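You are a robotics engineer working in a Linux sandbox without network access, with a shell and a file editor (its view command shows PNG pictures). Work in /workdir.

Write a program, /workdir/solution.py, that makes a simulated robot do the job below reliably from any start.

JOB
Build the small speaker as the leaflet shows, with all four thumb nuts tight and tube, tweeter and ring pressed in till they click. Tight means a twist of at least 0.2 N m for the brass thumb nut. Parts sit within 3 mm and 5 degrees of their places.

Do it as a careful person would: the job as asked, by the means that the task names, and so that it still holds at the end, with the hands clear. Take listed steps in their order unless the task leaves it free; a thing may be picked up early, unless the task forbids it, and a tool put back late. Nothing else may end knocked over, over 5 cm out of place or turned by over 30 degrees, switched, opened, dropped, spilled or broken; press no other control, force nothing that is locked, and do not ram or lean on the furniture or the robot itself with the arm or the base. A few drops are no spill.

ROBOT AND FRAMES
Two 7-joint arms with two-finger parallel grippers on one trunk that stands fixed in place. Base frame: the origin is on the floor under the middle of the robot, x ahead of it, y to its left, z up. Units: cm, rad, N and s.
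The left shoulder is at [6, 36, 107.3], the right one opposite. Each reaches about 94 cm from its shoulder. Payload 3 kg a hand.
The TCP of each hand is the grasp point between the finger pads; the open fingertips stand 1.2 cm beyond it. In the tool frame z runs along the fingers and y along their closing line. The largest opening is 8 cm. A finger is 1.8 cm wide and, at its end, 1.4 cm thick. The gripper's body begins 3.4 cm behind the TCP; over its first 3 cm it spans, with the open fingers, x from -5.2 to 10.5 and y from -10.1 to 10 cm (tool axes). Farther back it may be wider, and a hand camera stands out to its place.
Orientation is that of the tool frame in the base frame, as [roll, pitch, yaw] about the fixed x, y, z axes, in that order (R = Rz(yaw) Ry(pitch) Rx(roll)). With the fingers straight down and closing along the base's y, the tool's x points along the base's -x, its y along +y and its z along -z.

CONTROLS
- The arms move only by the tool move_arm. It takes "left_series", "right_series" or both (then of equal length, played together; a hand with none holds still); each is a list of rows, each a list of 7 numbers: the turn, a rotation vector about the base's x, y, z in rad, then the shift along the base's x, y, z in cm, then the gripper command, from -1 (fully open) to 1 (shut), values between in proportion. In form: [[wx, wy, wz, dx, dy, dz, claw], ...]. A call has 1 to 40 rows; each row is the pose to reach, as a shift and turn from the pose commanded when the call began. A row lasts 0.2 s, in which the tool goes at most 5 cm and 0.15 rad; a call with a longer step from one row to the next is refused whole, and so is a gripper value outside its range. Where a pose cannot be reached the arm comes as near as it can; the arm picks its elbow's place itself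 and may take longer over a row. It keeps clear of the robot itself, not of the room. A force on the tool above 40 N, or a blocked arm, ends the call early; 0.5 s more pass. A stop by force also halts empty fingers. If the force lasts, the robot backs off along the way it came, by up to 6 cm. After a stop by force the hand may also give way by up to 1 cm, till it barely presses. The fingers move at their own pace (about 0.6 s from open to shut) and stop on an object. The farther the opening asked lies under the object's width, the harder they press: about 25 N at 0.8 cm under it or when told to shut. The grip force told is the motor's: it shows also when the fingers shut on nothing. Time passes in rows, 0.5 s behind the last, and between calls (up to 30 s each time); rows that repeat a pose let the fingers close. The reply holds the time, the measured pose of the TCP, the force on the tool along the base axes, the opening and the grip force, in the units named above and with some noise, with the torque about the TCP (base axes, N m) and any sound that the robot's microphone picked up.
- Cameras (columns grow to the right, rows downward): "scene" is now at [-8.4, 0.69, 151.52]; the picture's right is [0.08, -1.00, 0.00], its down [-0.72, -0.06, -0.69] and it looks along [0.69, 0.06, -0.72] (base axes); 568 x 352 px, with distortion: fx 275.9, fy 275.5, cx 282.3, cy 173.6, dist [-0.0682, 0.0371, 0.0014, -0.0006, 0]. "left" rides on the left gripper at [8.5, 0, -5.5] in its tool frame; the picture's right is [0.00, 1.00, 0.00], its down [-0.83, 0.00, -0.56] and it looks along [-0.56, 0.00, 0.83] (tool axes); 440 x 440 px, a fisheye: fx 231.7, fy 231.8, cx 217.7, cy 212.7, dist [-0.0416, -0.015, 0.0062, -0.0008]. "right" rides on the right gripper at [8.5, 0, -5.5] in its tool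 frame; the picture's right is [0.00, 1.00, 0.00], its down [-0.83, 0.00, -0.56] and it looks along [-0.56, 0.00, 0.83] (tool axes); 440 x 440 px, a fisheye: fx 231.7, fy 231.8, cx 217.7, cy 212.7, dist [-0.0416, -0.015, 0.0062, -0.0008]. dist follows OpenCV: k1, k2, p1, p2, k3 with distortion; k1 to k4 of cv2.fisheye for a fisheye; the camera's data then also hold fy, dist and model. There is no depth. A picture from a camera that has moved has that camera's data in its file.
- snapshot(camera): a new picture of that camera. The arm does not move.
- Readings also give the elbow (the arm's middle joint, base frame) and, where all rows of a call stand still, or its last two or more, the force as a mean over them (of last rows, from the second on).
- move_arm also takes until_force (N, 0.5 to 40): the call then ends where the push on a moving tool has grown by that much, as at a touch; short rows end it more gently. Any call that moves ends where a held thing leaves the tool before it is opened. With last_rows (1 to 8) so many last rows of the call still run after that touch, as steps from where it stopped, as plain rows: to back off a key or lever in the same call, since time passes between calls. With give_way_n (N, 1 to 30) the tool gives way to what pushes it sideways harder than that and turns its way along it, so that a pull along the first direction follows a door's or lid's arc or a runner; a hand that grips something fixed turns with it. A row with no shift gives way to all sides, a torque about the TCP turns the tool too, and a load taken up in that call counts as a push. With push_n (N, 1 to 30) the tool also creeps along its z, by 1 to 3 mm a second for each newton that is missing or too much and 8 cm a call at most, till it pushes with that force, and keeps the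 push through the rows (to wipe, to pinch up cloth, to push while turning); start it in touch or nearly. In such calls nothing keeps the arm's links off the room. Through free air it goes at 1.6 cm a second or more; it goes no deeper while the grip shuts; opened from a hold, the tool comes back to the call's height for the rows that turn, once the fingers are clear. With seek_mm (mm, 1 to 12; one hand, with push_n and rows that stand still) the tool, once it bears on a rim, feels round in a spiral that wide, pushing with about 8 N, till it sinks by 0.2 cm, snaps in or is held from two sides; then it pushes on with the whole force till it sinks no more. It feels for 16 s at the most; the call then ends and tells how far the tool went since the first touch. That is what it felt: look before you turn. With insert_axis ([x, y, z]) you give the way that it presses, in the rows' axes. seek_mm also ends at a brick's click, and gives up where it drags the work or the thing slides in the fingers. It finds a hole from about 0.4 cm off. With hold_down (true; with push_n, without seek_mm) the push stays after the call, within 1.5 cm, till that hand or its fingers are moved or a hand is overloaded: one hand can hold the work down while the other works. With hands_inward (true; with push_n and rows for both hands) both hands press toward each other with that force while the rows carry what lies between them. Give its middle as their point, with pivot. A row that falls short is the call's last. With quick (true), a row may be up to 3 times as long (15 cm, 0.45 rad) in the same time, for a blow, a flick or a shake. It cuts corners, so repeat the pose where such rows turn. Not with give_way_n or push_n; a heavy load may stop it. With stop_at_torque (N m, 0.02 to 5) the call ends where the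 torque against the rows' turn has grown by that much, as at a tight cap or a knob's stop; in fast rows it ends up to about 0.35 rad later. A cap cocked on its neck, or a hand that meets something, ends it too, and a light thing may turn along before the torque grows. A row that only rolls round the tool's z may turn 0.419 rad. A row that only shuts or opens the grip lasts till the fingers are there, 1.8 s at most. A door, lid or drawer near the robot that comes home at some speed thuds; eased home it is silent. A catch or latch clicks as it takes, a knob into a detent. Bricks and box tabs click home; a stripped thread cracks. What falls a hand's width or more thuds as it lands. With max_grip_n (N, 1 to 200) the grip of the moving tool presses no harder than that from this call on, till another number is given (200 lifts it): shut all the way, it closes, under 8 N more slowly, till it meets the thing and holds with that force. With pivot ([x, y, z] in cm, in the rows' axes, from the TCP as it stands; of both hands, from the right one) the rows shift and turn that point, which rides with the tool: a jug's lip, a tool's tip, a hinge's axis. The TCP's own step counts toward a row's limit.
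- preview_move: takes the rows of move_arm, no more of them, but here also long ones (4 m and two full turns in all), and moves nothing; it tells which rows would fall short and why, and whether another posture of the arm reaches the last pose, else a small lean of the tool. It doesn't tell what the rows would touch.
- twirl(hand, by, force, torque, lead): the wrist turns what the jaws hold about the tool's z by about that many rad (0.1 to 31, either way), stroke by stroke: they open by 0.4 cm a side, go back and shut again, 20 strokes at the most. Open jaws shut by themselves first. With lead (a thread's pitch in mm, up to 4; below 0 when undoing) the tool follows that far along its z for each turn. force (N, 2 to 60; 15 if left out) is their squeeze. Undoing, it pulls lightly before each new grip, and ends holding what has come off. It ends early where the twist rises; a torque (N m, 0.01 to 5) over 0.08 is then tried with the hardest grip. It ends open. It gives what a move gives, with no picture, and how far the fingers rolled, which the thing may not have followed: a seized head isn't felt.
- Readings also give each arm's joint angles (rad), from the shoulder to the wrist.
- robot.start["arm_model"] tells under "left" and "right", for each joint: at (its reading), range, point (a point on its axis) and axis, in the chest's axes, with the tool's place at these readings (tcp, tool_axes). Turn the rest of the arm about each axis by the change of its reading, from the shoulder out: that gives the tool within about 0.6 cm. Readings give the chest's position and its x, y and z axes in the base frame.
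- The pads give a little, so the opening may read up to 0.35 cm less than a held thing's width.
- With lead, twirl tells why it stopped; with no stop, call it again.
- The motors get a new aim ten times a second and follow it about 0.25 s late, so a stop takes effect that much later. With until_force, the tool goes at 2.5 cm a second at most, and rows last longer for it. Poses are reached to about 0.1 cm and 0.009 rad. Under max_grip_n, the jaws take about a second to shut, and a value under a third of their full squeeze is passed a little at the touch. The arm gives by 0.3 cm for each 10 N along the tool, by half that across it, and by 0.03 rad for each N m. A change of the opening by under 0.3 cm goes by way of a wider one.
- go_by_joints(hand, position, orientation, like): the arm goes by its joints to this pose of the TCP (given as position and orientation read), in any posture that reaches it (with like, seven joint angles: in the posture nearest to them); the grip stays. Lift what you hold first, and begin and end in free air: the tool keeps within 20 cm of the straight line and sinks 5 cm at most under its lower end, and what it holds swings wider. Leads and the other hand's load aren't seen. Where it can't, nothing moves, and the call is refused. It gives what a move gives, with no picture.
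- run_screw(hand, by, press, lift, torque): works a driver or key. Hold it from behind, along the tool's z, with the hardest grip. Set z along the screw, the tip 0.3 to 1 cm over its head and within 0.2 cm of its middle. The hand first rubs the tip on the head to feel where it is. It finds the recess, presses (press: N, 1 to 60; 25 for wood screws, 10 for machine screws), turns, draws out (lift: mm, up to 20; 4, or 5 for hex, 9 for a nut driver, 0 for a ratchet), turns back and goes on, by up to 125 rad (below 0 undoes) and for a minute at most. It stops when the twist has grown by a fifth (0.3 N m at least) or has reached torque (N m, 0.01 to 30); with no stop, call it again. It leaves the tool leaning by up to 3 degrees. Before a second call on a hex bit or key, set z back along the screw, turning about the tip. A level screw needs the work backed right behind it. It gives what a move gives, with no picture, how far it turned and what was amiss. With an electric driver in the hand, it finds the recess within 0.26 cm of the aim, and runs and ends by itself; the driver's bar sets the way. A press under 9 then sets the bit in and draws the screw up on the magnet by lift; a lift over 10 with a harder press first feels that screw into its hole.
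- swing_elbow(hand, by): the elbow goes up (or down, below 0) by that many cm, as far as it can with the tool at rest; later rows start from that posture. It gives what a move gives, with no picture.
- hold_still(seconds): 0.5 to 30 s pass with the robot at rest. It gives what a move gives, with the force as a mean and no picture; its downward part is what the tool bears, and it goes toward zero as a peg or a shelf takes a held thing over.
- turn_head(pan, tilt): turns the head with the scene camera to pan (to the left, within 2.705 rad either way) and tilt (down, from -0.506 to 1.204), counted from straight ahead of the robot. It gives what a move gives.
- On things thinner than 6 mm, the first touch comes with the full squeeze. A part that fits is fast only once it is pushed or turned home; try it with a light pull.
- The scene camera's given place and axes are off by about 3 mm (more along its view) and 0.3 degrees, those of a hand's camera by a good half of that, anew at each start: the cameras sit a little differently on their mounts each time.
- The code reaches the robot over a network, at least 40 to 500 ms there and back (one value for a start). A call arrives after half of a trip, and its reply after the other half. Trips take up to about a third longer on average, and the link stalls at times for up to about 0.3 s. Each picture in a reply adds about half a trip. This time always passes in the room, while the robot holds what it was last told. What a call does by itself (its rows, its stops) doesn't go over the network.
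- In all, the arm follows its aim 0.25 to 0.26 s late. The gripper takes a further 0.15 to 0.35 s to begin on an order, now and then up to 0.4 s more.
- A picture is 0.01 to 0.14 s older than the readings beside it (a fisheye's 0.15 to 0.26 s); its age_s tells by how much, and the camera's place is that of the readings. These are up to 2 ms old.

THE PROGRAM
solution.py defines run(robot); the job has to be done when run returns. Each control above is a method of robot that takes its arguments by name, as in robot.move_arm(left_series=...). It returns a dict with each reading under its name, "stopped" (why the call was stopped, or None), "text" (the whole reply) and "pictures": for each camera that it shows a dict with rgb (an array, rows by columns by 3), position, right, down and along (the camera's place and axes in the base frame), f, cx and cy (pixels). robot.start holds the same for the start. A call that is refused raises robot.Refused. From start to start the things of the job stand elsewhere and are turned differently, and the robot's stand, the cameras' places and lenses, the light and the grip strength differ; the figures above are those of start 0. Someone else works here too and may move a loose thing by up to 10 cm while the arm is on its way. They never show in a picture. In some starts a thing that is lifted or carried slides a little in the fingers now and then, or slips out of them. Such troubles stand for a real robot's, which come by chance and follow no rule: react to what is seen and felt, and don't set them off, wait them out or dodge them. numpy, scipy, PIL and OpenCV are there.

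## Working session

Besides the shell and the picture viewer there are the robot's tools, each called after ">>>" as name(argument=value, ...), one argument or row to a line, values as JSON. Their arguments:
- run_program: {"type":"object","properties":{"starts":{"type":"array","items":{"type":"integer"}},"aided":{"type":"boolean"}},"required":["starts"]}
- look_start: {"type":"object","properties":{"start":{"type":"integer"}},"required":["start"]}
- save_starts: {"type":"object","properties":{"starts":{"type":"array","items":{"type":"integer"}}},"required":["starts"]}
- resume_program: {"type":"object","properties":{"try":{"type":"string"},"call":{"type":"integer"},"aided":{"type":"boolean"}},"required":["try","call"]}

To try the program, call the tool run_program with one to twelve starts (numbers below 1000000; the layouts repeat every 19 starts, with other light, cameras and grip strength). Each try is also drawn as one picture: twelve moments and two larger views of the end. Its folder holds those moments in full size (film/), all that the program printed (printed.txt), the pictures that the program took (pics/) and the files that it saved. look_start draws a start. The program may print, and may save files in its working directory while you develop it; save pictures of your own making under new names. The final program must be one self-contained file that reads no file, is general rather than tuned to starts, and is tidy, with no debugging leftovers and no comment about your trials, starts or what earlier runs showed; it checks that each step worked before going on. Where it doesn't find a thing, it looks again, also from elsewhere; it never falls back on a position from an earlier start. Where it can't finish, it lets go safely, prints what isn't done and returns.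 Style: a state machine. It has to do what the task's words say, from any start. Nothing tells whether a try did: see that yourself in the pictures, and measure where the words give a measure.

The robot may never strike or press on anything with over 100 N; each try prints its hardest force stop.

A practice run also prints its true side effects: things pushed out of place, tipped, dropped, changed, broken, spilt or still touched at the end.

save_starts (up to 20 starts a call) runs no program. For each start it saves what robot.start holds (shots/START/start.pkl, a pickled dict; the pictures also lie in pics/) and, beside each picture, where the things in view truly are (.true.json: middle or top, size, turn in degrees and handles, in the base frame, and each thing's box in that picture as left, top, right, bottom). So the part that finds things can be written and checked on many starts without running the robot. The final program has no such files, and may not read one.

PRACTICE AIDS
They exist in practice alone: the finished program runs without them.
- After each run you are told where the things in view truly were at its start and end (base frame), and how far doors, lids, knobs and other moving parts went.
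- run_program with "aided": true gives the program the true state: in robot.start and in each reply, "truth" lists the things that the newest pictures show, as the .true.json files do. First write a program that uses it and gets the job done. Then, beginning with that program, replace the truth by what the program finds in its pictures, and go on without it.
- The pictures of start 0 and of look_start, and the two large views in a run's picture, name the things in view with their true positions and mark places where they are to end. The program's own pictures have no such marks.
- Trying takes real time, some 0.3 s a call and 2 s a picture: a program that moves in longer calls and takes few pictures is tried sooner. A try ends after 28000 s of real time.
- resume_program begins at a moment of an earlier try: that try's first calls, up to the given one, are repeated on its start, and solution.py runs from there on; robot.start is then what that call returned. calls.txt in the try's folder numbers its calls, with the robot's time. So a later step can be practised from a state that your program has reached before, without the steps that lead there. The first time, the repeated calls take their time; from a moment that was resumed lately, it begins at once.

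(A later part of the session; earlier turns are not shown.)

```bash
cd /workdir && cat dev/src/40_fit.py dev/src/50_search.py
```

```text
# ---------------------------------------------------------------- fitting shapes to pictures

EDGE_BIAS = 0.25  # pixels by which an edge seems to lie toward its bright side


class Trace:
    """The visible edges of a solid in one view, and the picture's edges found across them."""

    def __init__(self, view, solid, pose, others=()):
        self.view = view
        self.solid = solid
        eye = pose.local(view.pose.p)
        points, tangents, outs = solid.outlines(eye)
        probes = points + 0.015 * outs - eye
        far = np.linalg.norm(probes, axis=1)
        keep = solid.cast(eye, probes / far[:, None])[0] > far - 0.01
        keep[keep] = view.shows(pose(points[keep]), others)
        facing = abs((unit(np.cross(probes, tangents)) * outs).sum(1, keepdims=True))
        inset = solid.rounding * outs * (math.sqrt(2) - 1 / facing.clip(math.sqrt(0.5)))
        self.points, tangents = pose((points - inset)[keep]), tangents[keep] @ pose.R.T
        places = view.project(self.points + np.vstack([np.zeros(3), 0.01 * np.eye(3)])[:, None])
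        self.pixels = places[0]
        rates = (places[1:] - self.pixels) * 100
        self.along = unit(np.einsum("nk,knu->nu", tangents, rates))
        self.across = self.along[:, ::-1] * [1, -1]
        self.rate = np.einsum("nu,knu->nk", self.across, rates)
        aside = unit(self.rate) @ pose.R * 1.5 / (np.linalg.norm(self.rate, axis=1, keepdims=True) + 1e-6)
        depth, stuff = solid.cast(eye, unit(np.vstack([points[keep] - aside, points[keep] + aside]) - eye))
        depth, self.sides = np.minimum(depth, 1e3).reshape(2, -1), stuff.reshape(2, -1)
        plain = np.where(abs(depth[0] - depth[1]) > 0.5, 0.6, 0.35) * np.where(self.sides[0] == BLACK, 0.4, 1.0)
        self.weight = np.where(self.sides[0] != self.sides[1], 1.0, plain)

    def measure(self, reach):
        """Look so many pixels to both sides; note the place and the worth of every edge found."""
        steps = np.arange(-reach - 0.5, reach + 0.6, 0.5)
        places = self.pixels[:, None] + steps[:, None] * self.across[:, None]
        gx, gy, light = (sample(g, places, cv2.INTER_CUBIC) for g in self.view.slopes(self.solid.gamma))
        nx, ny = self.across[:, 0, None, None], self.across[:, 1, None, None]
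        across = gx * nx + gy * ny
        power, stray = np.linalg.norm(across, axis=2), np.linalg.norm(gx * ny - gy * nx, axis=2)[:, 1:-1]
        a, b, c = power[:, :-2], power[:, 1:-1], power[:, 2:]
        light = light[:, 1:-1].clip(0.01)
        clean = np.maximum(b * b - 3 * stray * stray, 0) * 900 * self.solid.faintness / light ** 1.5
        self.worth = ((b > a) & (b >= c)) * clean / (clean + 1.0)
        self.offset = steps[1:-1] + np.clip(0.25 * (c - a) / np.maximum(2 * b - a - c, 1e-6), -0.3, 0.3)
        for stuff, other, side in ((*self.sides, -1), (*self.sides[::-1], 1)):
            beside = places[:, 1:-1] + side * 2 * self.across[:, None]
            odds = look_up(self.view.odds, np.where(stuff == AIR, other, stuff)[:, None], beside) / 100
            sense = np.where(stuff == AIR, -1.0 * np.isin(other, VIVID), np.isin(stuff, VIVID + (BLACK,)))
            self.worth *= np.clip(1 + 0.8 * sense[:, None] * odds, 0, 1)
        self.light = across[:, 1:-1, 0] / light
        self.offset -= EDGE_BIAS * np.tanh(5 * self.light)
        return self

    def match(self, moved, spread):
        """For edges that have moved so far: where the picture wants them, and how surely."""
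        near = self.worth * np.exp(-0.5 * ((self.offset - moved[:, None]) / spread) ** 2)
        total = near.sum(1)
        return (near * self.offset).sum(1) / (total + 1e-9), self.weight * total / (total + 0.25)

    def support(self, spread=0.8):
        return (self.worth * np.exp(-0.5 * (self.offset / spread) ** 2)).max(1)

    def jacobian(self, about):
        return np.c_[self.rate, np.cross(self.points - about, self.rate)]


def stiffness(shift, rotation, axes=np.eye(3)):
    """The weight of a belief about a pose, from its spreads along and about the given axes."""
    frame = np.kron(np.eye(2), axes)
    spreads = np.append(np.broadcast_to(shift, 3), np.broadcast_to(rotation, 3))
    return frame @ np.diag(spreads ** -2.0) @ frame.T


LOOSE = stiffness(1.0, 0.4)
LEVEL = stiffness(1.0, (0.001, 0.001, 0.4))


def fit(solid, pose, views, others=(), belief=LOOSE, reaches=(5, 2.5, 2), riders=()):
    """Move the solid, held back by the belief, till its edges lie on those of the pictures.

    The riders, (solid, place on it) pairs, move along and are matched too."""
    prior = pose
    for reach in reaches:
        group = [(solid, pose)] + [(rider, pose @ place) for rider, place in riders]
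        traces = [Trace(view, *body, [*others, *group[:k], *group[k + 1:]]).measure(reach + 1)
                  for view in views for k, body in enumerate(group)]
        middle = pose(solid.middle)
        jacobians = [trace.jacobian(middle) for trace in traces]
        back = np.append(prior(solid.middle) - middle, turn_of(prior.R @ pose.R.T))
        step = np.zeros(6)
        for spread in np.geomspace(reach * 0.5, max(0.6, reach * 0.2), 6):
            normal, side = belief.copy(), belief @ back
            for trace, jacobian in zip(traces, jacobians):
                wanted, sure = trace.match(jacobian @ step, spread)
                weighted = jacobian.T * (sure / (0.6 + spread ** 2))
                normal += weighted @ jacobian
                side += weighted @ wanted
            step = np.linalg.solve(normal, side)
        R = turn(step[3:]) @ pose.R
        pose = Pose(middle + step[:3] - R @ solid.middle, R)
    return pose


def edge_support(solid, pose, views, others=()):
    """The share of the solid's visible edges that the pictures confirm."""
    traces = [Trace(view, solid, pose, others).measure(2) for view in views]
    return sum(t.weight @ t.support() for t in traces) / (sum(t.weight.sum() for t in traces) + 3)


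def calibrate(camera, views, bodies):
    """Find the camera's seat together with the poses of the level (solid, pose) pairs that its views show."""
    bodies = list(bodies)
    size = 6 + 6 * len(bodies)
    for reach in (7, 4, 2.5, 2):
        rows = []
        for view, (k, (solid, pose)) in itertools.product(views, enumerate(bodies)):
            trace = Trace(view, solid, pose, bodies[:k] + bodies[k + 1:]).measure(reach + 1)
            jacobian = np.zeros((len(trace.points), size))
            jacobian[:, :6] = -trace.jacobian(view.pose.p) @ np.kron(np.eye(2), view.pose.R)
            jacobian[:, 6 * k + 6:6 * k + 12] = trace.jacobian(pose.p)
            rows.append((trace, jacobian))
        belief = np.kron(np.eye(len(bodies) + 1), LEVEL)
        belief[:6, :6] = stiffness(0.15, 0.003)
        back = np.concatenate([-camera.seat.p, -turn_of(camera.seat.R)]
                              + [np.append(np.zeros(3), swing(pose.axis, UP)) for _, pose in bodies])
        step = np.zeros(size)
        for spread in np.geomspace(reach * 0.5, max(0.6, reach * 0.2), 6):
            normal, side = belief.copy(), belief @ back
            for trace, jacobian in rows:
                wanted, sure = trace.match(jacobian @ step, spread)
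                weighted = jacobian.T * (sure / (0.6 + spread ** 2))
                normal += weighted @ jacobian
                side += weighted @ wanted
            step = np.linalg.solve(normal, side)
        steps = step.reshape(-1, 2, 3)
        camera.seat = camera.seat @ Pose(steps[0, 0], turn(steps[0, 1]))
        bodies = [(solid, pose.shifted(shift).turned(by)) for (solid, pose), (shift, by) in zip(bodies, steps[1:])]
    return [pose for _, pose in bodies]


def balance(camera, views, baffle):
    """Learn the camera's colour cast from the white baffle."""
    spots = baffle([(x, y, 0.9) for x in (-5, -2, 2, 5) for y in (-12.5, -5, -3, 3, 5, 12.5)])
    tones = np.vstack([sample(view.raw_tones(), view.project(spots))[view.shows(spots)] for view in views])
    if len(tones) > 10:
        camera.white = (np.median(tones, 0) - TONES[WHITE][0]) * [0.5, 1, 1]


# ---------------------------------------------------------------- finding things

ANY_SPIN = [turn(UP * k * math.pi / 8) for k in range(16)]
LENGTHWISE, CROSSWISE = ANY_SPIN[::8], ANY_SPIN[4::8]


class Kind:
    """A kind of part: its shape, its telling colour, how it is gripped and how it can lie.

    Its holds are (width, height, spins) of the proper grip, then of spare ones that serve to set it upright."""

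    def __init__(self, name, solid, colour, width, grip_z, lies=None, entry=0.0, period=math.pi, spare=()):
        self.name = name
        self.solid = solid
        self.colour = colour
        self.width = width
        self.grip = Pose(UP * grip_z, DOWN)
        self.holds = [(width, grip_z, LENGTHWISE if lies else ANY_SPIN), *spare]
        self.entry = entry
        self.period = period
        self.round = lies is None
        spins = [turn(UP * a) for a in np.radians(np.arange(0, 360, 30 if self.round else 15))]
        self.upright = spins[:1 if self.round else round(12 * period / math.pi)]
        if self.round:
            lies = [EY * math.radians(a) for a in (22, 44, 66, 88, 112, 145)]
        self.fallen = [spin @ turn(lie) for lie in lies for spin in spins]
        if colour not in (RED, BLUE, WHITE):
            self.fallen += [spin @ turn(EY * math.pi) for spin in self.upright]


def face_points(view, solid, pose, others, count):
    """Evenly spread points of the solid that the view shows, their stuffs, and the area that each stands for."""
    eye = pose.local(view.pose.p)
    ahead = unit(solid.middle - eye)
    u = unit(np.cross(ahead, EX if abs(ahead[0]) < 0.8 else EY))
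    axes = np.array([u, np.cross(ahead, u)])
    corners = np.array(list(itertools.product(*zip(solid.low, solid.high)))) - eye
    spread = corners @ axes.T / np.maximum(corners @ ahead, 1.0)[:, None]
    low, size = spread.min(0), np.ptp(spread, axis=0)
    run = (np.arange(count) + 0.5) / count
    rays = unit(ahead + (low + size * np.stack(np.meshgrid(run, run), -1).reshape(-1, 2)) @ axes)
    depth, stuff = solid.cast(eye, rays)
    hit = stuff != AIR
    points = pose(eye + rays[hit] * depth[hit, None])
    seen = view.shows(points, others)
    return points[seen], stuff[hit][seen], size.prod() * (norm(solid.middle - eye) / count) ** 2, int(hit.sum())


class Sighting:
    """How well the pictures bear out a solid at a pose."""

    def __init__(self, solid, pose, views, others=()):
        self.pose = pose
        self.middle = pose(solid.middle)
        self.score = self.shown = 0.0
        edges, colours = np.array([0, 3.0]), np.array([0, 3.0])
        for view in views:
            points, stuff, area, whole = face_points(view, solid, pose, others, 36)
            if not len(points):
                continue
            odds = look_up(view.odds, stuff, view.project(points)) / 100
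            trace = Trace(view, solid, pose, others).measure(2)
            good, weight = trace.weight @ trace.support(), trace.weight.sum()
            self.score += area * odds.sum() + 1.5 * solid.step * (good - 0.35 * weight)
            self.shown += len(points) / whole
            edges += good, weight
            colours += (odds > -0.2).sum(), len(odds)
        self.edges, self.colour = edges[0] / edges[1], colours[0] / colours[1]
        vivid = np.isin(solid.stuff, VIVID).any()
        self.fair = self.edges > (0.27 if vivid else 0.38) and self.colour > 0.68 and self.shown > 0.4
        self.good = self.edges > 0.55 and self.colour > 0.82 and self.shown > 0.6

    def __lt__(self, other):
        return self.score < other.score


def sight(solid, pose, views, others=(), belief=LOOSE):
    """The sighting of a solid that lies near this pose."""
    return Sighting(solid, fit(solid, pose, views, others, belief, (9, 5, 3, 2)), views, others)


def slide(solid, pose, views, others, shifts, grain):
    """The best of the given shifts of a pose, with a rough score."""
    total = np.zeros(len(shifts))
    middle = pose(solid.middle)
    for view in views:
        points, stuff, area, _ = face_points(view, solid, pose, others, 13)
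        if not len(points):
            continue
        moves = (view.project(middle + shifts) - view.project(middle))[:, None].astype(np.float32)
        total += look_up(view.odds, stuff, view.project(points).astype(np.float32) + moves).sum(1) * area / 100
        trace = Trace(view, solid, pose, others)
        every = len(trace.points) // 70 + 1
        across = trace.across[::every]
        bins = np.round(np.arctan2(across[:, 1], across[:, 0]) * 8 / math.pi).astype(int) % 8
        spread = max(1.0, 0.6 * grain * view.focus[0] / norm(middle - view.pose.p))
        worth = np.append(np.exp(-0.5 * (np.arange(255) / 4 / spread) ** 2) - 0.45, 0)
        gaps = look_up(view.gaps, bins, trace.pixels[::every].astype(np.float32) + moves)
        total += worth[gaps] @ trace.weight[::every] * 1.5 * solid.step * every
    return total.max(), pose.shifted(shifts[total.argmax()])


def resting(solid, R, spot):
    """The pose in which the solid, turned by R, has its middle over the spot and its lowest point level with it."""
    middle = R @ solid.middle
    return Pose(spot - [middle[0], middle[1], (solid.creases[0] @ R[2]).min()], R)


def overturned(solid, pose):
    return pose @ Pose(UP * solid.high[2], turn(EX * math.pi))


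def best_pose(solid, turns, spot, views, others=(), radius=1.5, heights=(-0.5, 0.2), keep=4, belief=LOOSE, grain=0.3):
    """Try the solid in all these turns about a spot; the best sighting after fitting."""
    run = np.arange(-round(radius / grain), round(radius / grain) + 1) * grain
    shifts = np.array([s for s in itertools.product(run, run, heights) if math.hypot(s[0], s[1]) < radius + grain / 2])
    rough = sorted((slide(solid, resting(solid, R, spot), views, others, shifts, grain) for R in turns),
                   key=lambda found: -found[0])
    return max(sight(solid, pose, views, others, belief) for _, pose in rough[:keep])


def sweep(solid, pose, views, others=()):
    """The best sighting of a large, level body that may have been pushed some way from this pose."""
    turns = [pose.R @ turn(UP * a) for a in (-0.15, 0, 0.15)]
    spots = [pose.p + [x, y, 0] for x, y in itertools.product(range(-12, 13, 4), repeat=2) if math.hypot(x, y) < 13]
    return max(best_pose(solid, turns, spot, views, others, 2.8, (0,), 1, LEVEL, 0.7) for spot in spots)


def identify(kind, spot, views, others=(), thorough=True):
    """How a part of this kind lies about the spot: upright, else in any way."""
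    best = best_pose(kind.solid, kind.upright, spot, views, others, radius=1.8, keep=2)
    if thorough or not best.good:
        if best.colour > 0.6:
            spot = np.append(best.middle[:2], spot[2])
        other = best_pose(kind.solid, kind.upright + kind.fallen, spot, views, others, keep=6)
        if other.score > best.score + (0.03 * abs(best.score) if other.pose.tilt > 2.4 else 0):
            best = other
    return best


def blobs(kind, views, grid, open_ground, others=()):
    """The points of a grid on the open ground where the pictures hint at this kind; best first."""
    solid = kind.solid
    size = (solid.high[0] + solid.high[1]) / 2
    points = grid.reshape(-1, 3) + UP * 0.7 * solid.high[2]
    total, count = np.zeros((len(points), 2)), np.full((len(points), 1), 0.3)
    for view in views:
        far = np.linalg.norm(points - view.pose.p, axis=1)
        seen = open_ground.ravel() & (far < 45)
        seen[seen] = view.shows(points[seen], others)
        pixels = view.project(points[seen])
        least = -60 if kind.colour == GREY else 0
        match = {stuff: look_up(view.odds, stuff, pixels) > least for stuff in set(solid.stuff) - {AIR}}
        hints = np.c_[np.any(list(match.values()), 0), match[kind.colour]].astype(float)
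        if kind.colour not in VIVID:
            near = 4 * size * view.focus[0] / far[seen]
            hints[:, 1] *= (sum(look_up(view.gaps, k, pixels) < near for k in range(8)) / 8) ** 4
        total[seen] += hints
        count[seen] += 1
    shares = (total / count).reshape(*grid.shape[:2], 2)
    blur = 0.7 * size / norm(flat(grid[1, 0] - grid[0, 0]))
    heat = np.sqrt(cv2.GaussianBlur(shares, (0, 0), blur, borderType=cv2.BORDER_CONSTANT).prod(2))
    peaks = (heat >= cv2.dilate(heat, np.ones((5, 5), np.uint8))) & (heat > 0.12)
    return list(grid[peaks][np.argsort(-heat[peaks])])


KINDS = {kind.name: kind for kind in (
    Kind("baffle", BAFFLE, WHITE, 2.05, 1.35, [EX * 0.3, EY * 0.15], entry=3.0, period=2 * math.pi),
    Kind("gasket", GASKET, RED, 5.8, 1.1, [EX * 0.5, EY * 0.3, EY * 0.8], entry=2.1),
    Kind("pad", PAD, BLUE, 4.8, 2.9, [EX * QUARTER, EY * QUARTER, EX * 0.6, EY * 0.6], entry=7.4,
         spare=[(5.8, 2.9, CROSSWISE)]),
    Kind("woofer", WOOFER, BLACK, 5.8, 4.6, [EX * 1.31, EY * 0.82], entry=3.4, spare=[(4.0, 1.8, ANY_SPIN[::2])]),
    Kind("ring", RING, ORANGE, 4.5, 1.5, entry=1.25),
    Kind("board", BOARD, OCHRE, 2.6, 2.2, [EX * 0.8, EY * 0.8, EX * 2.35, EY * 2.6], entry=6.4,
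         spare=[(2.6, 2.2, ANY_SPIN), (5.8, 0.9, CROSSWISE), (6.0, 0.9, LENGTHWISE)]),
    Kind("tweeter", TWEETER, BLACK, 4.6, 3.05, entry=1.6, spare=[(2.9, 1.6, ANY_SPIN)]),
    Kind("nut", NUT, BRASS, 2.45, 1.7, entry=1.2),
    Kind("tube", TUBE, GREY, 3.6, 5.05, entry=3.6, spare=[(2.55, 2.4, ANY_SPIN)]),
)}
KINDS["baffle"].grip = standing([-5.24, 0, 0], QUARTER) @ KINDS["baffle"].grip
```

```bash
cd /workdir && grep -nE "==|PRINT|sight|grasp|follow|MOVED|moved|part " /tmp/fake/3/log.txt | awk -F: '$1>0' | cut -c1-220 | sed -n '45,110p'; cat /tmp/fake/out3.txt | head -8 | cut -c1-600; grep -n "move" dev/fake.py | head -20
```

```text
139:== pick [left pad] t153 cpu25
144:== carry [left pad] t159 cpu25
151:== lay_in [left pad] t166 cpu26
154:== check [left pad] t170 cpu26
159:== choose [left pad] t174 cpu26
160:      grasp right [ 67.76 -19.27  76.85] lean,yaw -0.02 -0.01 0.33 open 6.6 direct True cost 0.07 pad
161:== locate [right pad] t174 cpu27
167:      sight True pad [ 67.77 -19.26  73.8 ] yaw19 tilt0.0 ERR [-0.03  0.04 -0.  ] tilt 0 dyaw -0
168:      follow cpu 0.2
169:      grasp right [ 67.77 -19.26  76.7 ] lean,yaw 0.0 0.0 0.32 open 6.6 direct True cost -0.13 pad
170:== pick [right pad] t186 cpu29
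175:== carry [right pad] t192 cpu29
182:== lay_in [right pad] t198 cpu30
185:== check [right pad] t202 cpu30
190:== choose [right pad] t206 cpu30
191:      grasp left [58.77  2.31 75.82] lean,yaw -0.0 -0.0 -1.57 open 3.1 direct True cost 0.46 baffle
192:== locate [baffle] t206 cpu31
199:      sight True baffle [64.02  2.31 74.47] yaw0 tilt0.2 ERR [ 0.02  0.01 -0.03] tilt 0 dyaw 0
200:      follow cpu 0.0
201:      grasp left [58.78  2.31 75.8 ] lean,yaw -0.0 -0.0 -1.57 open 3.1 direct True cost 0.26 baffle
202:== pick [baffle] t220 cpu32
207:== carry [baffle] t226 cpu32
210:PRINT baffle: the baffle slipped out of the fingers
211:== recover [baffle] t228 cpu32
214:== choose [baffle] t230 cpu32
215:== search [baffle] t230 cpu32
221:      part baffle [69.78  2.83 80.87] yaw180 tilt3.8
222:== choose [baffle] t238 cpu38
223:      grasp left [75.02  2.92 82.24] lean,yaw -0.07 -0.0 -1.57 open 2.9 direct True cost 0.73 baffle
224:== locate [baffle] t238 cpu38
229:      sight True baffle [69.73  2.95 81.8 ] yaw-180 tilt0.0 ERR [ 0.01  0.01 -0.  ] tilt 0 dyaw 0
230:      follow cpu 0.0
231:      grasp left [74.97  2.95 83.15] lean,yaw -0.0 -0.0 -1.57 open 3.1 direct True cost 0.02 baffle
232:== pick [baffle] t244 cpu40
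237:== carry [baffle] t250 cpu40
247:== insert [baffle] t263 cpu41
250:== check [baffle] t267 cpu41
255:== choose [baffle] t273 cpu42
256:      grasp right [ 82.54 -30.18  75.55] lean,yaw -0.0 -0.0 -0.0 open 6.6 direct True cost 4.23 gasket SHIFT [0. 0. 0.] BLOCK ['woofer']
257:      grasp right [ 83.95 -22.1   78.43] lean,yaw -0.02 -0.13 -0.14 open 7.6 direct False cost 3.37 woofer
258:== locate [right gasket] t273 cpu43
260:   !! MOVED small woofer [ 83.32 -29.85  74.75]
265:      sight False 
266:PRINT right gasket: the woofer is not where it was
267:== recover [right gasket] t286 cpu45
269:== choose [right gasket] t288 cpu45
270:== search [right gasket] t288 cpu45
276:      part woofer None
277:== choose [right gasket] t294 cpu47
278:      grasp right [ 82.54 -30.18  75.55] lean,yaw -0.0 -0.0 -0.0 open 7.6 direct True cost 0.03 gasket
279:== locate [right gasket] t294 cpu48
284:      sight False 
285:PRINT right gasket: the gasket is not where it was
286:== recover [right gasket] t302 cpu49
288:== review [right gasket] t304 cpu49
293:      follow cpu 0.1
297:== choose [right gasket] t315 cpu50
298:== search [right gasket] t315 cpu50
304:      part gasket None
305:== choose [right gasket] t323 cpu51
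306:== search [right gasket] t323 cpu51
332:PRINT right gasket: a gasket is nowhere to be seen
333:== recover [right gasket] t366 cpu53
335:== review [right gasket] t368 cpu53
340:      follow cpu 0.1
344:== choose [right gasket] t378 cpu54
-- 3
baffle: the baffle slipped out of the fingers
right gasket: the woofer is not where it was
right gasket: the gasket is not where it was
right gasket: a gasket is nowhere to be seen
right gasket: a gasket is nowhere to be seen
right gasket: a gasket is nowhere to be seen
Not done: right gasket, left gasket, left woofer, right woofer, right front nut, right rear nut, left front nut, left rear nut, tube, tweeter, ring
1:"""Kinematic stand-in for the robot: catches Python, logic and planning errors. usage: fake.py start [move] [slip]"""
30:        s.P={h:s.arm[h].pose for h in s.arm}; s.gap={h:8.0 for h in s.arm}; s.hold={h:None for h in s.arm}; s.rays={}; s.heard=[]; s.moved=False; s.slips=0
76:    def move_arm(s,until_force=None,push_n=None,seek_mm=None,max_grip_n=None,stop_at_torque=None,**k):
121:            if 'move' in s.opts and not s.hold[h]:
123:                    if not b.fixed and b.solid not in(BAFFLE,GASKET) and norm(b.pose.p-P.p)<14 and s.moved<2 and s.rng.random()<0.004:
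124:                        s.moved+=1; b.pose=b.pose.shifted(turn(UP*s.rng.uniform(0,6))@EX*s.rng.uniform(3,10)); s.drop(b); log('   !! MOVED',b.name,b.pose.p)
152:    n=int(sys.argv[1]); d=f'/tmp/fake/{n}'; os.makedirs(d,exist_ok=True); os.chdir(d); f=Fake(n,sys.argv[2:]); _bi.print('--',n); run(f); _bi.print(n,'warn',f.W,'loose',[b.name for b in f.B[1:] if not b.fixed]); os.remove(fn)
```

```bash
cd /workdir && grep -n -B25 -A12 "hit dome" /tmp/fake/6/log.txt | sed -E 's/ +/ /g' | cut -c1-200 | head -70
```

```text
(no output)
```

```bash
cd /workdir && cat dev/fake.py | cut -c1-260; grep -n -B12 -A50 "tweeter slipped" /tmp/fake/6/log.txt | sed -E 's/ +/ /g' | cut -c1-170 | head -80
```

```text
"""Kinematic stand-in for the robot: catches Python, logic and planning errors. usage: fake.py start [move] [slip]"""
import glob,sys,os,json,pickle
SRC=''.join(open(f).read() for f in sorted(glob.glob('/workdir/dev/src/*.py')))+open('/workdir/dev/wrap.py').read()
fn='/tmp/fake_src_%d.py'%os.getpid(); open(fn,'w').write(SRC); exec(compile(SRC,fn,'exec'))
COL=np.zeros((16,3))
for k,(m,_) in TONES.items(): r=m[0]+m[1]/2; g=m[0]-m[1]/2; COL[k]=np.exp([r,g,g-m[2]])
def topple(S,P):
    g=np.random.default_rng(0).uniform(S.low,S.high,(4000,3)); com=np.array([0,0,g[S.stuff_at(g)>0,2].mean()]); X=S.creases[0]; c=P(com)
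    for step in [0.02]*150+[0.004]*60+[0.0005]*30:
        W=P(X); f=W[W[:,2].argmin()]; R=turn(unit(np.cross(UP,P(com)-f))*step); P=Pose(f+R@(P.p-f),R@P.R)
    d=flat(P(com)-c); return P.shifted(-d+d*min(1,1.5/(norm(d)+1e-9)))
class B:
    def __init__(s,name,solid,pose): s.name=name; s.solid=solid; s.pose=pose; s.fixed=False; s.turns=0; s.snapped=False
class Fake:
    class Refused(Exception): pass
    def __init__(s,n,opts):
        s.opts=opts; s.rng=np.random.default_rng(n); n%=19; s.start=pickle.load(open(f'/workdir/shots/{n}/start.pkl','rb')); s.t=0; s.B=[]; T={}
        for c in ('scene','left','right'):
            for t in json.load(open(f'/workdir/shots/{n}/pics/000_{c}.true.json'))['things']: T[t['name'],tuple(t['centre'])]=t
        for t in T.values():
            k=[k for k in list(KINDS)+['cabinet'] if k in t['name'].split()][0]; S=CABINET if k=='cabinet' else KINDS[k].solid
            R=turn(UP*math.radians(t['yaw']+90)); c=np.array(t['centre'])
            if k=='cabinet': s.mat=B('mat',MAT,standing(c*[1,1,0]+[-7.45,0,73.8]))
            if t['tilt']>1:
                d=c-s.mat.pose.p; e=np.abs(d[:2])-MAT.high[:2]; out=np.eye(3)[e.argmax()]*np.sign(d) if t['tilt']<20 or e.max()>-2 else turn(UP*s.rng.uniform(0,6))@EX
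                R=turn(np.cross(UP,out)*math.radians(t['tilt']))@R; P=Pose(c-R@S.middle,R)
            else: P=Pose([*c[:2],t['foot_top_z'][0]],R)
            s.B.append(B(t['name'],S,P))
        s.cab=s.B[0]; s.rd=dict(s.start); s.rd['clicks']=0; s.arm={h:Arm(None,s.rd,h) for h in('left','right')}
        s.P={h:s.arm[h].pose for h in s.arm}; s.gap={h:8.0 for h in s.arm}; s.hold={h:None for h in s.arm}; s.rays={}; s.heard=[]; s.moved=False; s.slips=0
    def reply(s,stopped=None):
        r={'t':s.t,'stopped':stopped,'text':'','pictures':{}}
        for h,P in s.P.items():
            R=P.R; r.update({h+'_position':P.p.round(2).tolist(),h+'_orientation':[math.atan2(R[2,1],R[2,2]),-math.asin(R[2,0]),P.yaw],h+'_elbow':(s.arm[h].shoulder+UP*30).tolist(),h+'_force':[0,0,0],h+'_ft_torque':[0,0,0],h+'_finger_gap':s.gap[h],h+'_gripper_
        if s.heard: r['heard']=', '.join(s.heard); s.heard=[]
        return r
    def j7(s,h): a=s.arm[h]; return -wrap(a.lean_and_yaw(s.P[h])[1]-a.middle_yaw(s.P[h].p))
    def floor(s,b):
        "lowest z of b's origin"
        for st in leaflet():
            P=s.cab.pose@st.place
            if st.kind.solid is b.solid and norm(flat(P.p-b.pose.p))<0.3 and b.pose.tilt<0.3: return P.p[2]+(0.6*max(0,1-b.turns/40) if b.solid is NUT else 0),P
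        pts=b.pose(b.solid.creases[0]); return b.pose.p[2]+(Terrain(s.mat.pose,[(o.solid,o.pose) for o in s.B if o is not b]).height(pts)-pts[:,2]).max(),None
    def drop(s,b):
        if b.pose.tilt>0.3: b.pose=topple(b.solid,b.pose)
        if b.pose.tilt<0.3: b.pose=b.pose.levelled()
        if b.pose.tilt>3 and b.solid in (PAD,GASKET): b.pose=overturned(b.solid,b.pose).levelled()
        z,P=s.floor(b); b.pose=b.pose.at_height(z)
        if P: b.pose=Pose(P.p,b.pose.R).at_height(z); b.fixed=True
        if P and b.solid is PAD and 'off' in s.opts: b.pose=b.pose.shifted(s.rng.uniform(-1,1,3)*[0.3,0.7,0]).turned(UP*s.rng.uniform(-0.1,0.1))
    def touching(s,h):
        if s.P[h].p[2]>90: return
        pts=s.P[h](np.vstack([fingers(s.gap[h]+0.2),HAND_BODY]))+UP*0.03
        if pts[:,2].min()<73: return s.mat
        for b in s.B+[s.mat]:
            if s.hold[h] and b is s.hold[h][0]: continue
            q=b.pose.local(pts); q=q[(abs(q-b.solid.middle)<b.solid.high-b.solid.middle).all(1)]
            if len(q) and b.solid.stuff_at(q).any(): return b
    def claw(s,h,o):
        if s.hold[h]:
            if o>s.gap[h]:
                b=s.hold[h][0]; s.hold[h]=None; s.gap[h]=o
                if b is not s.cab and not any(x and x[0] is b for x in s.hold.values()): s.drop(b)
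            return
        best=None
        if o<s.gap[h]-0.05:
            g=np.array(list(itertools.product(np.linspace(-.9,.9,7),np.arange(-s.gap[h]/2,s.gap[h]/2,0.04),np.linspace(-.7,1.18,14))))
            for b in s.B:
                if norm(b.pose(b.solid.middle)-s.P[h].p)>b.solid.radius+3: continue
                y=g[b.solid.stuff_at(b.pose.local(s.P[h](g)))>0,1]
                if len(y) and np.ptp(y)>o and (not best or np.ptp(y)>np.ptp(best[1])): best=b,y
        if not best: s.gap[h]=o; return
        b,y=best; s.gap[h]=float(np.ptp(y))-0.05 if b.solid is not BAFFLE else 1.95
        if not b.fixed and b is not s.cab and b.solid is not BAFFLE: b.pose=b.pose.shifted(s.P[h].R[:,1]*(y.min()+y.max())/2)
        s.hold[h]=b,s.P[h].inverse()@b.pose
    def move_arm(s,until_force=None,push_n=None,seek_mm=None,max_grip_n=None,stop_at_torque=None,**k):
        (key,rows),=k.items(); h=key.split('_')[0]; P0=s.P[h]; last=P0; s.t+=0.8; stop=None
        if not 1<=len(rows)<=40: raise s.Refused('rows')
        Q=[Pose(P0.p+r[3:6],turn(r[:3])@P0.R) for r in rows]
        for P,r in zip(Q,rows):
            if norm(P.p-last.p)>5 or P.angle_to(last)>(0.419 if norm(P.axis-last.axis)<4e-3 and norm(P.p-last.p)<1e-3 else 0.15) or abs(r[6])>1: raise s.Refused('step %s %s'%(norm(P.p-last.p),P.angle_to(last)))
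            last=P
        for P,r in zip(Q,rows):
            A=s.P[h]; s.t+=max(0.2,norm(P.p-A.p)/2.5 if until_force else 0); n=max(1,int(norm(P.p-A.p)/(0.1 if until_force else 1.5)))
            if s.arm[h].spare_reach(P)<-0.3: log('   !! beyond reach',s.arm[h].spare_reach(P),P.p); s.warn('reach')
            fl=None
            for i in range(n):
                was=s.P[h]; s.P[h]=A.toward(P,(i+1)/n); b=s.touching(h)
                if b and s.P[h].p[2]<=was.p[2]+1e-3:
                    log('   !! touch',b.name)
                    if until_force and b.fixed and b.solid in CLICKING and not b.snapped: b.snapped=True; s.heard.append('snap')
                    elif not until_force and not push_n: s.warn('hit '+b.name)
                    if until_force: stop='the force on the tool changed by as much as was asked'
                if s.hold[h] and not stop:
                    b,rel=s.hold[h]; N=s.P[h]@rel
                    if b is s.cab or b.solid in (BAFFLE,WOOFER) and b.fixed and abs(N.p[2]-b.pose.p[2])<0.01:
                        d=N.p-b.pose.p
                        for o in s.B:
                            if o.fixed or o is s.cab: o.pose=o.pose.shifted(d)
                        continue
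                    if b.solid is NUT and b.turns>2 and N.p[2]>b.pose.p[2]+0.02: stop='the force on the tool changed by as much as was asked'
                    else:
                        old=b.pose; b.pose=N; b.fixed=False
                        if N.p[2]<90:
                            z,pl=fl=fl if until_force and fl else s.floor(b)
                            if pl and b.solid is NUT and N.p[2]<z+0.7: b.turns-=wrap(N.yaw-old.yaw)
                            if N.p[2]<z-0.02 and N.p[2]<=old.p[2]+1e-3 and not (pl and b.turns):
                                if until_force: stop='the force on the tool changed by as much as was asked'; b.pose=old
                                else: log('   !! load hits'); s.warn('load hit')
                                if pl and b.solid in(TUBE,TWEETER) and not b.snapped: b.snapped=True; s.heard.append('snap')
                if stop: s.P[h]=was; break
            if stop_at_torque and s.hold[h] and s.hold[h][0].turns>40: stop='the torque grew'
            if push_n and not s.hold[h]:
                for b in s.B:
                    if b.solid is PAD and norm(b.pose.p+UP*3.7-A.p)<2.2: b.pose=(P@A.inverse()@b.pose).at_height(b.pose.p[2]); b.fixed=True
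            if stop: break
            if abs(s.j7(h))>2.87 and P.axis[2]<-0.55 and s.P[h].p[2]<92: log('   !! j7',s.j7(h)); s.warn('j7')
            s.claw(h,(1-r[6])*4)
            if 'slip' in s.opts and s.hold[h] and norm(flat(P.p-A.p))>1.5 and s.slips<2 and s.rng.random()<0.015:
                s.slips+=1; b=s.hold[h][0]; s.hold[h]=None; s.gap[h]=0; s.drop(b); log('   !! SLIP',b.name,b.pose.p); stop='the held thing left the tool'; break
            if 'move' in s.opts and not s.hold[h]:
                for b in s.B[1:]:
                    if not b.fixed and b.solid not in(BAFFLE,GASKET) and norm(b.pose.p-P.p)<14 and s.moved<2 and s.rng.random()<0.004:
                        s.moved+=1; b.pose=b.pose.shifted(turn(UP*s.rng.uniform(0,6))@EX*s.rng.uniform(3,10)); s.drop(b); log('   !! MOVED',b.name,b.pose.p)
        return s.reply(stop)
    W=[]
    def warn(s,w):
        if w not in s.W: s.W.append(w)
    def twirl(s,hand,by,**k):
        s.claw(hand,0); s.t+=15
        if not s.hold[hand]: return s.reply('the grip shut on nothing')
        b=s.hold[hand][0]; b.turns+=by; s.claw(hand,s.gap[hand]+0.8); return s.reply('the twist at the wrist rose to the torque asked for' if b.turns>40 else None)
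    def turn_head(s,**k): return s.reply()
    def hold_still(s,**k): return s.reply()
    def snapshot(s,camera):
        p=dict(s.start['pictures'][camera]); s.t+=0.4
        if camera!='scene': C=s.P[camera]@CAMERA_MOUNT; p.update(position=C.p,right=C.R[:,0],down=C.R[:,1],along=C.R[:,2])
        v=View(p,Camera()); H,W=v.rgb.shape[:2]
        if camera not in s.rays: s.rays[camera]=v._own_rays(np.stack(np.meshgrid(np.arange(W),np.arange(H)),-1).reshape(-1,2)+s.rng.uniform(-.25,.25,(H*W,2)))
        r=s.rays[camera]@v.pose.R.T; e=v.pose.p; D=np.where(r[:,2]<-0.05,(73-e[2])/r[:,2],1e3); S=np.full(len(r),PINE)
        for b in s.B+[s.mat]:
            m=b.pose(b.solid.middle)-e; a=r@m; i=np.nonzero(m@m-a*a<b.solid.radius**2)[0]
            o=b.pose.local(e); q=r[i]@b.pose.R; t0=(b.solid.low-o)/(q+1e-12); t1=(b.solid.high-o)/(q+1e-12); i=i[np.minimum(t0,t1).max(1)<np.minimum(np.maximum(t0,t1).min(1),D[i])]
            for j in np.array_split(i,len(i)//8000+1) if len(i) else ():
                d,st=b.solid.cast(o,r[j]@b.pose.R); k=d<D[j]; D[j[k]]=d[k]; S[j[k]]=st[k]
        X=(r*D[:,None]).reshape(H,W,3).astype(np.float32); nz=unit(np.cross(np.gradient(X,axis=0),np.gradient(X,axis=1)))
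        sh=0.85+0.2*abs(nz[...,2:])+0.08*nz[...,:1]+0.05*nz[...,1:2]
        p['rgb']=np.clip(cv2.GaussianBlur(COL[S].reshape(H,W,3)*sh-12,(0,0),0.6),0,255).astype(np.uint8)
        T=[dict(name=b.name,centre=b.pose(b.solid.middle).round(2),tilt=round(math.degrees(b.pose.tilt)),yaw=math.degrees(b.pose.yaw)-90) for b in s.B]
        return {'pictures':{camera:p},'stopped':None,'text':'','truth':T}
if __name__=='__main__':
    n=int(sys.argv[1]); d=f'/tmp/fake/{n}'; os.makedirs(d,exist_ok=True); os.chdir(d); f=Fake(n,sys.argv[2:]); _bi.print('--',n); run(f); _bi.print(n,'warn',f.W,'loose',[b.name for b in f.B[1:] if not b.fixed]); os.remove(fn)
702- follow cpu 0.0
703- grasp right [ 86.57 -44.02 76.02] lean,yaw 0.02 -0.26 0.08 open 6.4 direct False cost 3.99 tweeter
704-== pick [tweeter] t907 cpu80
705- 452 t908 move_ r[2][-0. -0. -0. 0.28 0.02 -2.01 -0.6 ] -> [ 86.19 -44.05 78.97] F[0 0 0] T0.00 gap6.40/0 j7 0.61 sp0 
706- 453 t910 move_ r[6][ 0. 0. 0. 0.39 0.03 -2.95 -0.6 ] until_force=4 -> [ 86.57 -44.02 76.02] F[0 0 0] T0.00 gap6.40/0 j7 0.61 sp0 
707- 454 t911 move_ r[1][0. 0. 0. 0. 0. 0. 1.] -> [ 86.57 -44.02 76.02] F[0 0 0] T0.00 gap4.51/25 j7 0.61 sp0 
708- 455 t913 move_ r[3][ 0. 0. 0. -0. 0. 2. 1.] -> [ 86.57 -44.02 78.02] F[0 0 0] T0.00 gap4.51/25 j7 0.61 sp0 
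709-== set_down [tweeter] t913 cpu80
710- 456 pic 92 right
711- load tweeter [ 86.77 -44.01 74.99] yaw94 tilt0.0 ERR [-0.03 -0.01 -0.01] tilt 0 dyaw -23 held [ 0.59 -0.01 2.97] [-0.26 0. -0.97]
712- !! SLIP dome tweeter [ 79.86 -37.1 74.5 ]
713- 457 t915 move_ r[8][ 0. -0. -0.08 -13.87 13.82 1.11 1. ] -> [ 79.63 -37.11 79.13] F[0 0 0] T0.00 gap0.00/0 j7 0.73 sp0 STOP the held thing left the tool 
714:PRINT tweeter: the tweeter slipped out of the fingers
715-== recover [tweeter] t915 cpu81
716- !! touch dome tweeter
717- 458 t916 move_ r[1][0. 0. 0. 0. 0. 0. 0.8] max_grip_n=200 -> [ 79.63 -37.11 79.13] F[0 0 0] T0.00 gap0.80/0 j7 0.73 sp0 
718- 459 t917 move_ r[3][ 0. 0. 0. -0.01 0. 3. 0.8 ] -> [ 79.63 -37.11 82.13] F[0 0 0] T0.00 gap0.80/0 j7 0.73 sp0 
719-== choose [tweeter] t917 cpu81
720-== search [tweeter] t917 cpu81
721- 460 t920 move_ r[10][ 0.06 0.26 -0.55 4.35 -2.46 8.37 -1. ] -> [ 83.98 -39.57 90.5 ] F[0 0 0] T0.00 gap8.00/0 j7 1.25 sp0 
722- 461 pic 93 right
723- 462 t924 move_ r[13][-0. 0. 1.2 -0.48 5.63 0. -1. ] -> [ 83.5 -33.95 90.5 ] F[0 0 0] T0.00 gap8.00/0 j7 0.13 sp0 
724- 463 pic 94 right
725- cab True cabinet [76. 1.21 73.8 ] yaw0 tilt0.0 ERR [ 0. -0.09 0.01] tilt 0 dyaw 0
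726- part tweeter [ 79.83 -37.12 74.63] yaw-0 tilt0.4
727-== choose [tweeter] t924 cpu82
728- grasp right [ 79.81 -37.11 77.68] lean,yaw -0.0 -0.01 -0.19 open 6.4 direct True cost 1.03 tweeter SHIFT [ 0. -7. -0.] BLOCK []
729-== slide_cabinet [tweeter] t924 cpu83
730- 464 t927 move_ r[12][ 0. 0. -0.68 -7.5 26.65 -2.27 -0.73] -> [76.01 -7.29 88.24] F[0 0 0] T0.00 gap6.90/0 j7 1.17 sp0 
731- 465 pic 95 right
732- cab True cabinet [75.98 1.29 73.8 ] yaw-0 tilt0.0 ERR [-0.02 -0.01 0.01] tilt 0 dyaw -0
733- 466 t929 move_ r[2][-0. -0. -0. -0.02 0.08 -2. -0.73] -> [75.98 -7.21 86.24] F[0 0 0] T0.00 gap6.90/0 j7 1.18 sp0 
734- 467 t931 move_ r[4][ 0. 0. 0. 0. 0. -2. -0.73] until_force=4 -> [75.98 -7.21 84.23] F[0 0 0] T0.00 gap6.90/0 j7 1.18 sp0 
735- 468 t932 move_ r[1][0. 0. 0. 0. 0. 0. 1.] -> [75.98 -7.21 84.23] F[0 0 0] T0.00 gap5.71/25 j7 1.18 sp0 
736- 469 t935 move_ r[12][ 0. 0. 0. 0. -7. -0. 1.] -> [ 75.98 -14.21 84.23] F[0 0 0] T0.00 gap5.71/25 j7 1.09 sp0 
737- 470 t936 move_ r[1][ 0. 0. 0. 0. 0. 0. -0.6] -> [ 75.98 -14.21 84.23] F[0 0 0] T0.00 gap6.41/0 j7 1.09 sp0 
738- 471 t938 move_ r[6][ 0. 0. 0. -0. -0. 6. -0.6] -> [ 75.98 -14.21 90.23] F[0 0 0] T0.00 gap6.41/0 j7 1.09 sp0 
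739- 472 pic 96 right
740- cab True cabinet [75.99 -5.71 73.8 ] yaw0 tilt0.0 ERR [-0.02 -0.01 0.02] tilt 0 dyaw 0
741-== choose [tweeter] t938 cpu84
742- grasp right [ 79.81 -37.11 77.68] lean,yaw -0.0 -0.01 -0.19 open 6.4 direct True cost 0.02 tweeter
743-== locate [tweeter] t938 cpu84
744- 473 t941 move_ r[12][ 0. 0. -1.09 4.76 -24.68 -4.9 -1. ] -> [ 80.74 -38.89 85.33] F[0 0 0] T0.00 gap8.00/0 j7 1.84 sp0 
745- 474 pic 97 right
746- 475 t945 move_ r[11][-0.01 -0. 0.9 -0.94 1.79 -2.65 -1. ] -> [ 79.79 -37.1 82.68] F[0 0 0] T0.00 gap8.00/0 j7 0.96 sp0 
747- 476 pic 98 right
748- sight True tweeter [ 79.84 -37.1 74.5 ] yaw0 tilt0.0 ERR [-0.02 0. -0. ] tilt 0 dyaw 65
749- follow cpu 0.0
750- grasp right [ 79.84 -37.1 77.55] lean,yaw -0.0 0.0 -0.01 open 6.4 direct True cost -0.20 tweeter
751-== pick [tweeter] t945 cpu86
752- 477 t946 move_ r[2][ 0. 0.01 0.18 0.05 0. -2.13 -0.6 ] -> [ 79.84 -37.1 80.55] F[0 0 0] T0.00 gap6.40/0 j7 0.78 sp0 
753- 478 t948 move_ r[6][ 0. 0. 0. -0. 0. -3. -0.6] until_force=4 -> [ 79.84 -37.1 77.55] F[0 0 0] T0.00 gap6.40/0 j7 0.78 sp0 
754- 479 t949 move_ r[1][0. 0. 0. 0. 0. 0. 1.] -> [ 79.84 -37.1 77.55] F[0 0 0] T0.00 gap4.51/25 j7 0.78 sp0 
755- 480 t951 move_ r[3][ 0. 0. 0. -0. -0. 2. 1.] -> [ 79.84 -37.1 79.55] F[0 0 0] T0.00 gap4.51/25 j7 0.78 sp0 
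756-== carry [tweeter] t951 cpu86
757- 481 t954 move_ r[12][ 0. -0. 0.01 -1.48 31.39 8.67 1. ] -> [78.36 -5.7 88.22] F[0 0 0] T0.00 gap4.51/25 j7 1.18 sp0 
758- 482 t956 move_ r[4][ 0. 0. 0. -0. -0. -1.57 1. ] until_force=4 -> [78.36 -5.71 86.65] F[0 0 0] T0.00 gap4.51/25 j7 1.18 sp0 
759- 483 pic 99 right
760- load tweeter [78.35 -5.72 83.6 ] yaw68 tilt0.0 ERR [-0.03 -0.01 0. ] tilt 0 dyaw -48 held [ 0.01 -0.01 3.05] [-0. 0. -1.]
761- cab True cabinet [75.99 -5.71 73.8 ] yaw0 tilt0.0 ERR [-0.02 -0.01 0.02] tilt 0 dyaw 0
762- 484 t957 move_ r[1][ 0. -0. 0. 0.02 0. -0.4 1. ] -> [78.37 -5.7 86.25] F[0 0 0] T0.00 gap4.51/25 j7 1.18 sp0 
763-== insert [tweeter] t957 cpu87
764- 485 t959 move_ r[9][ 0. 0. 0. 0. -0. -2.5 1. ] until_force=4 -> [78.37 -5.7 84.17] F[0 0 0] T0.00 gap4.51/25 j7 1.18 sp0 STOP the force on the tool changed by as muc
```

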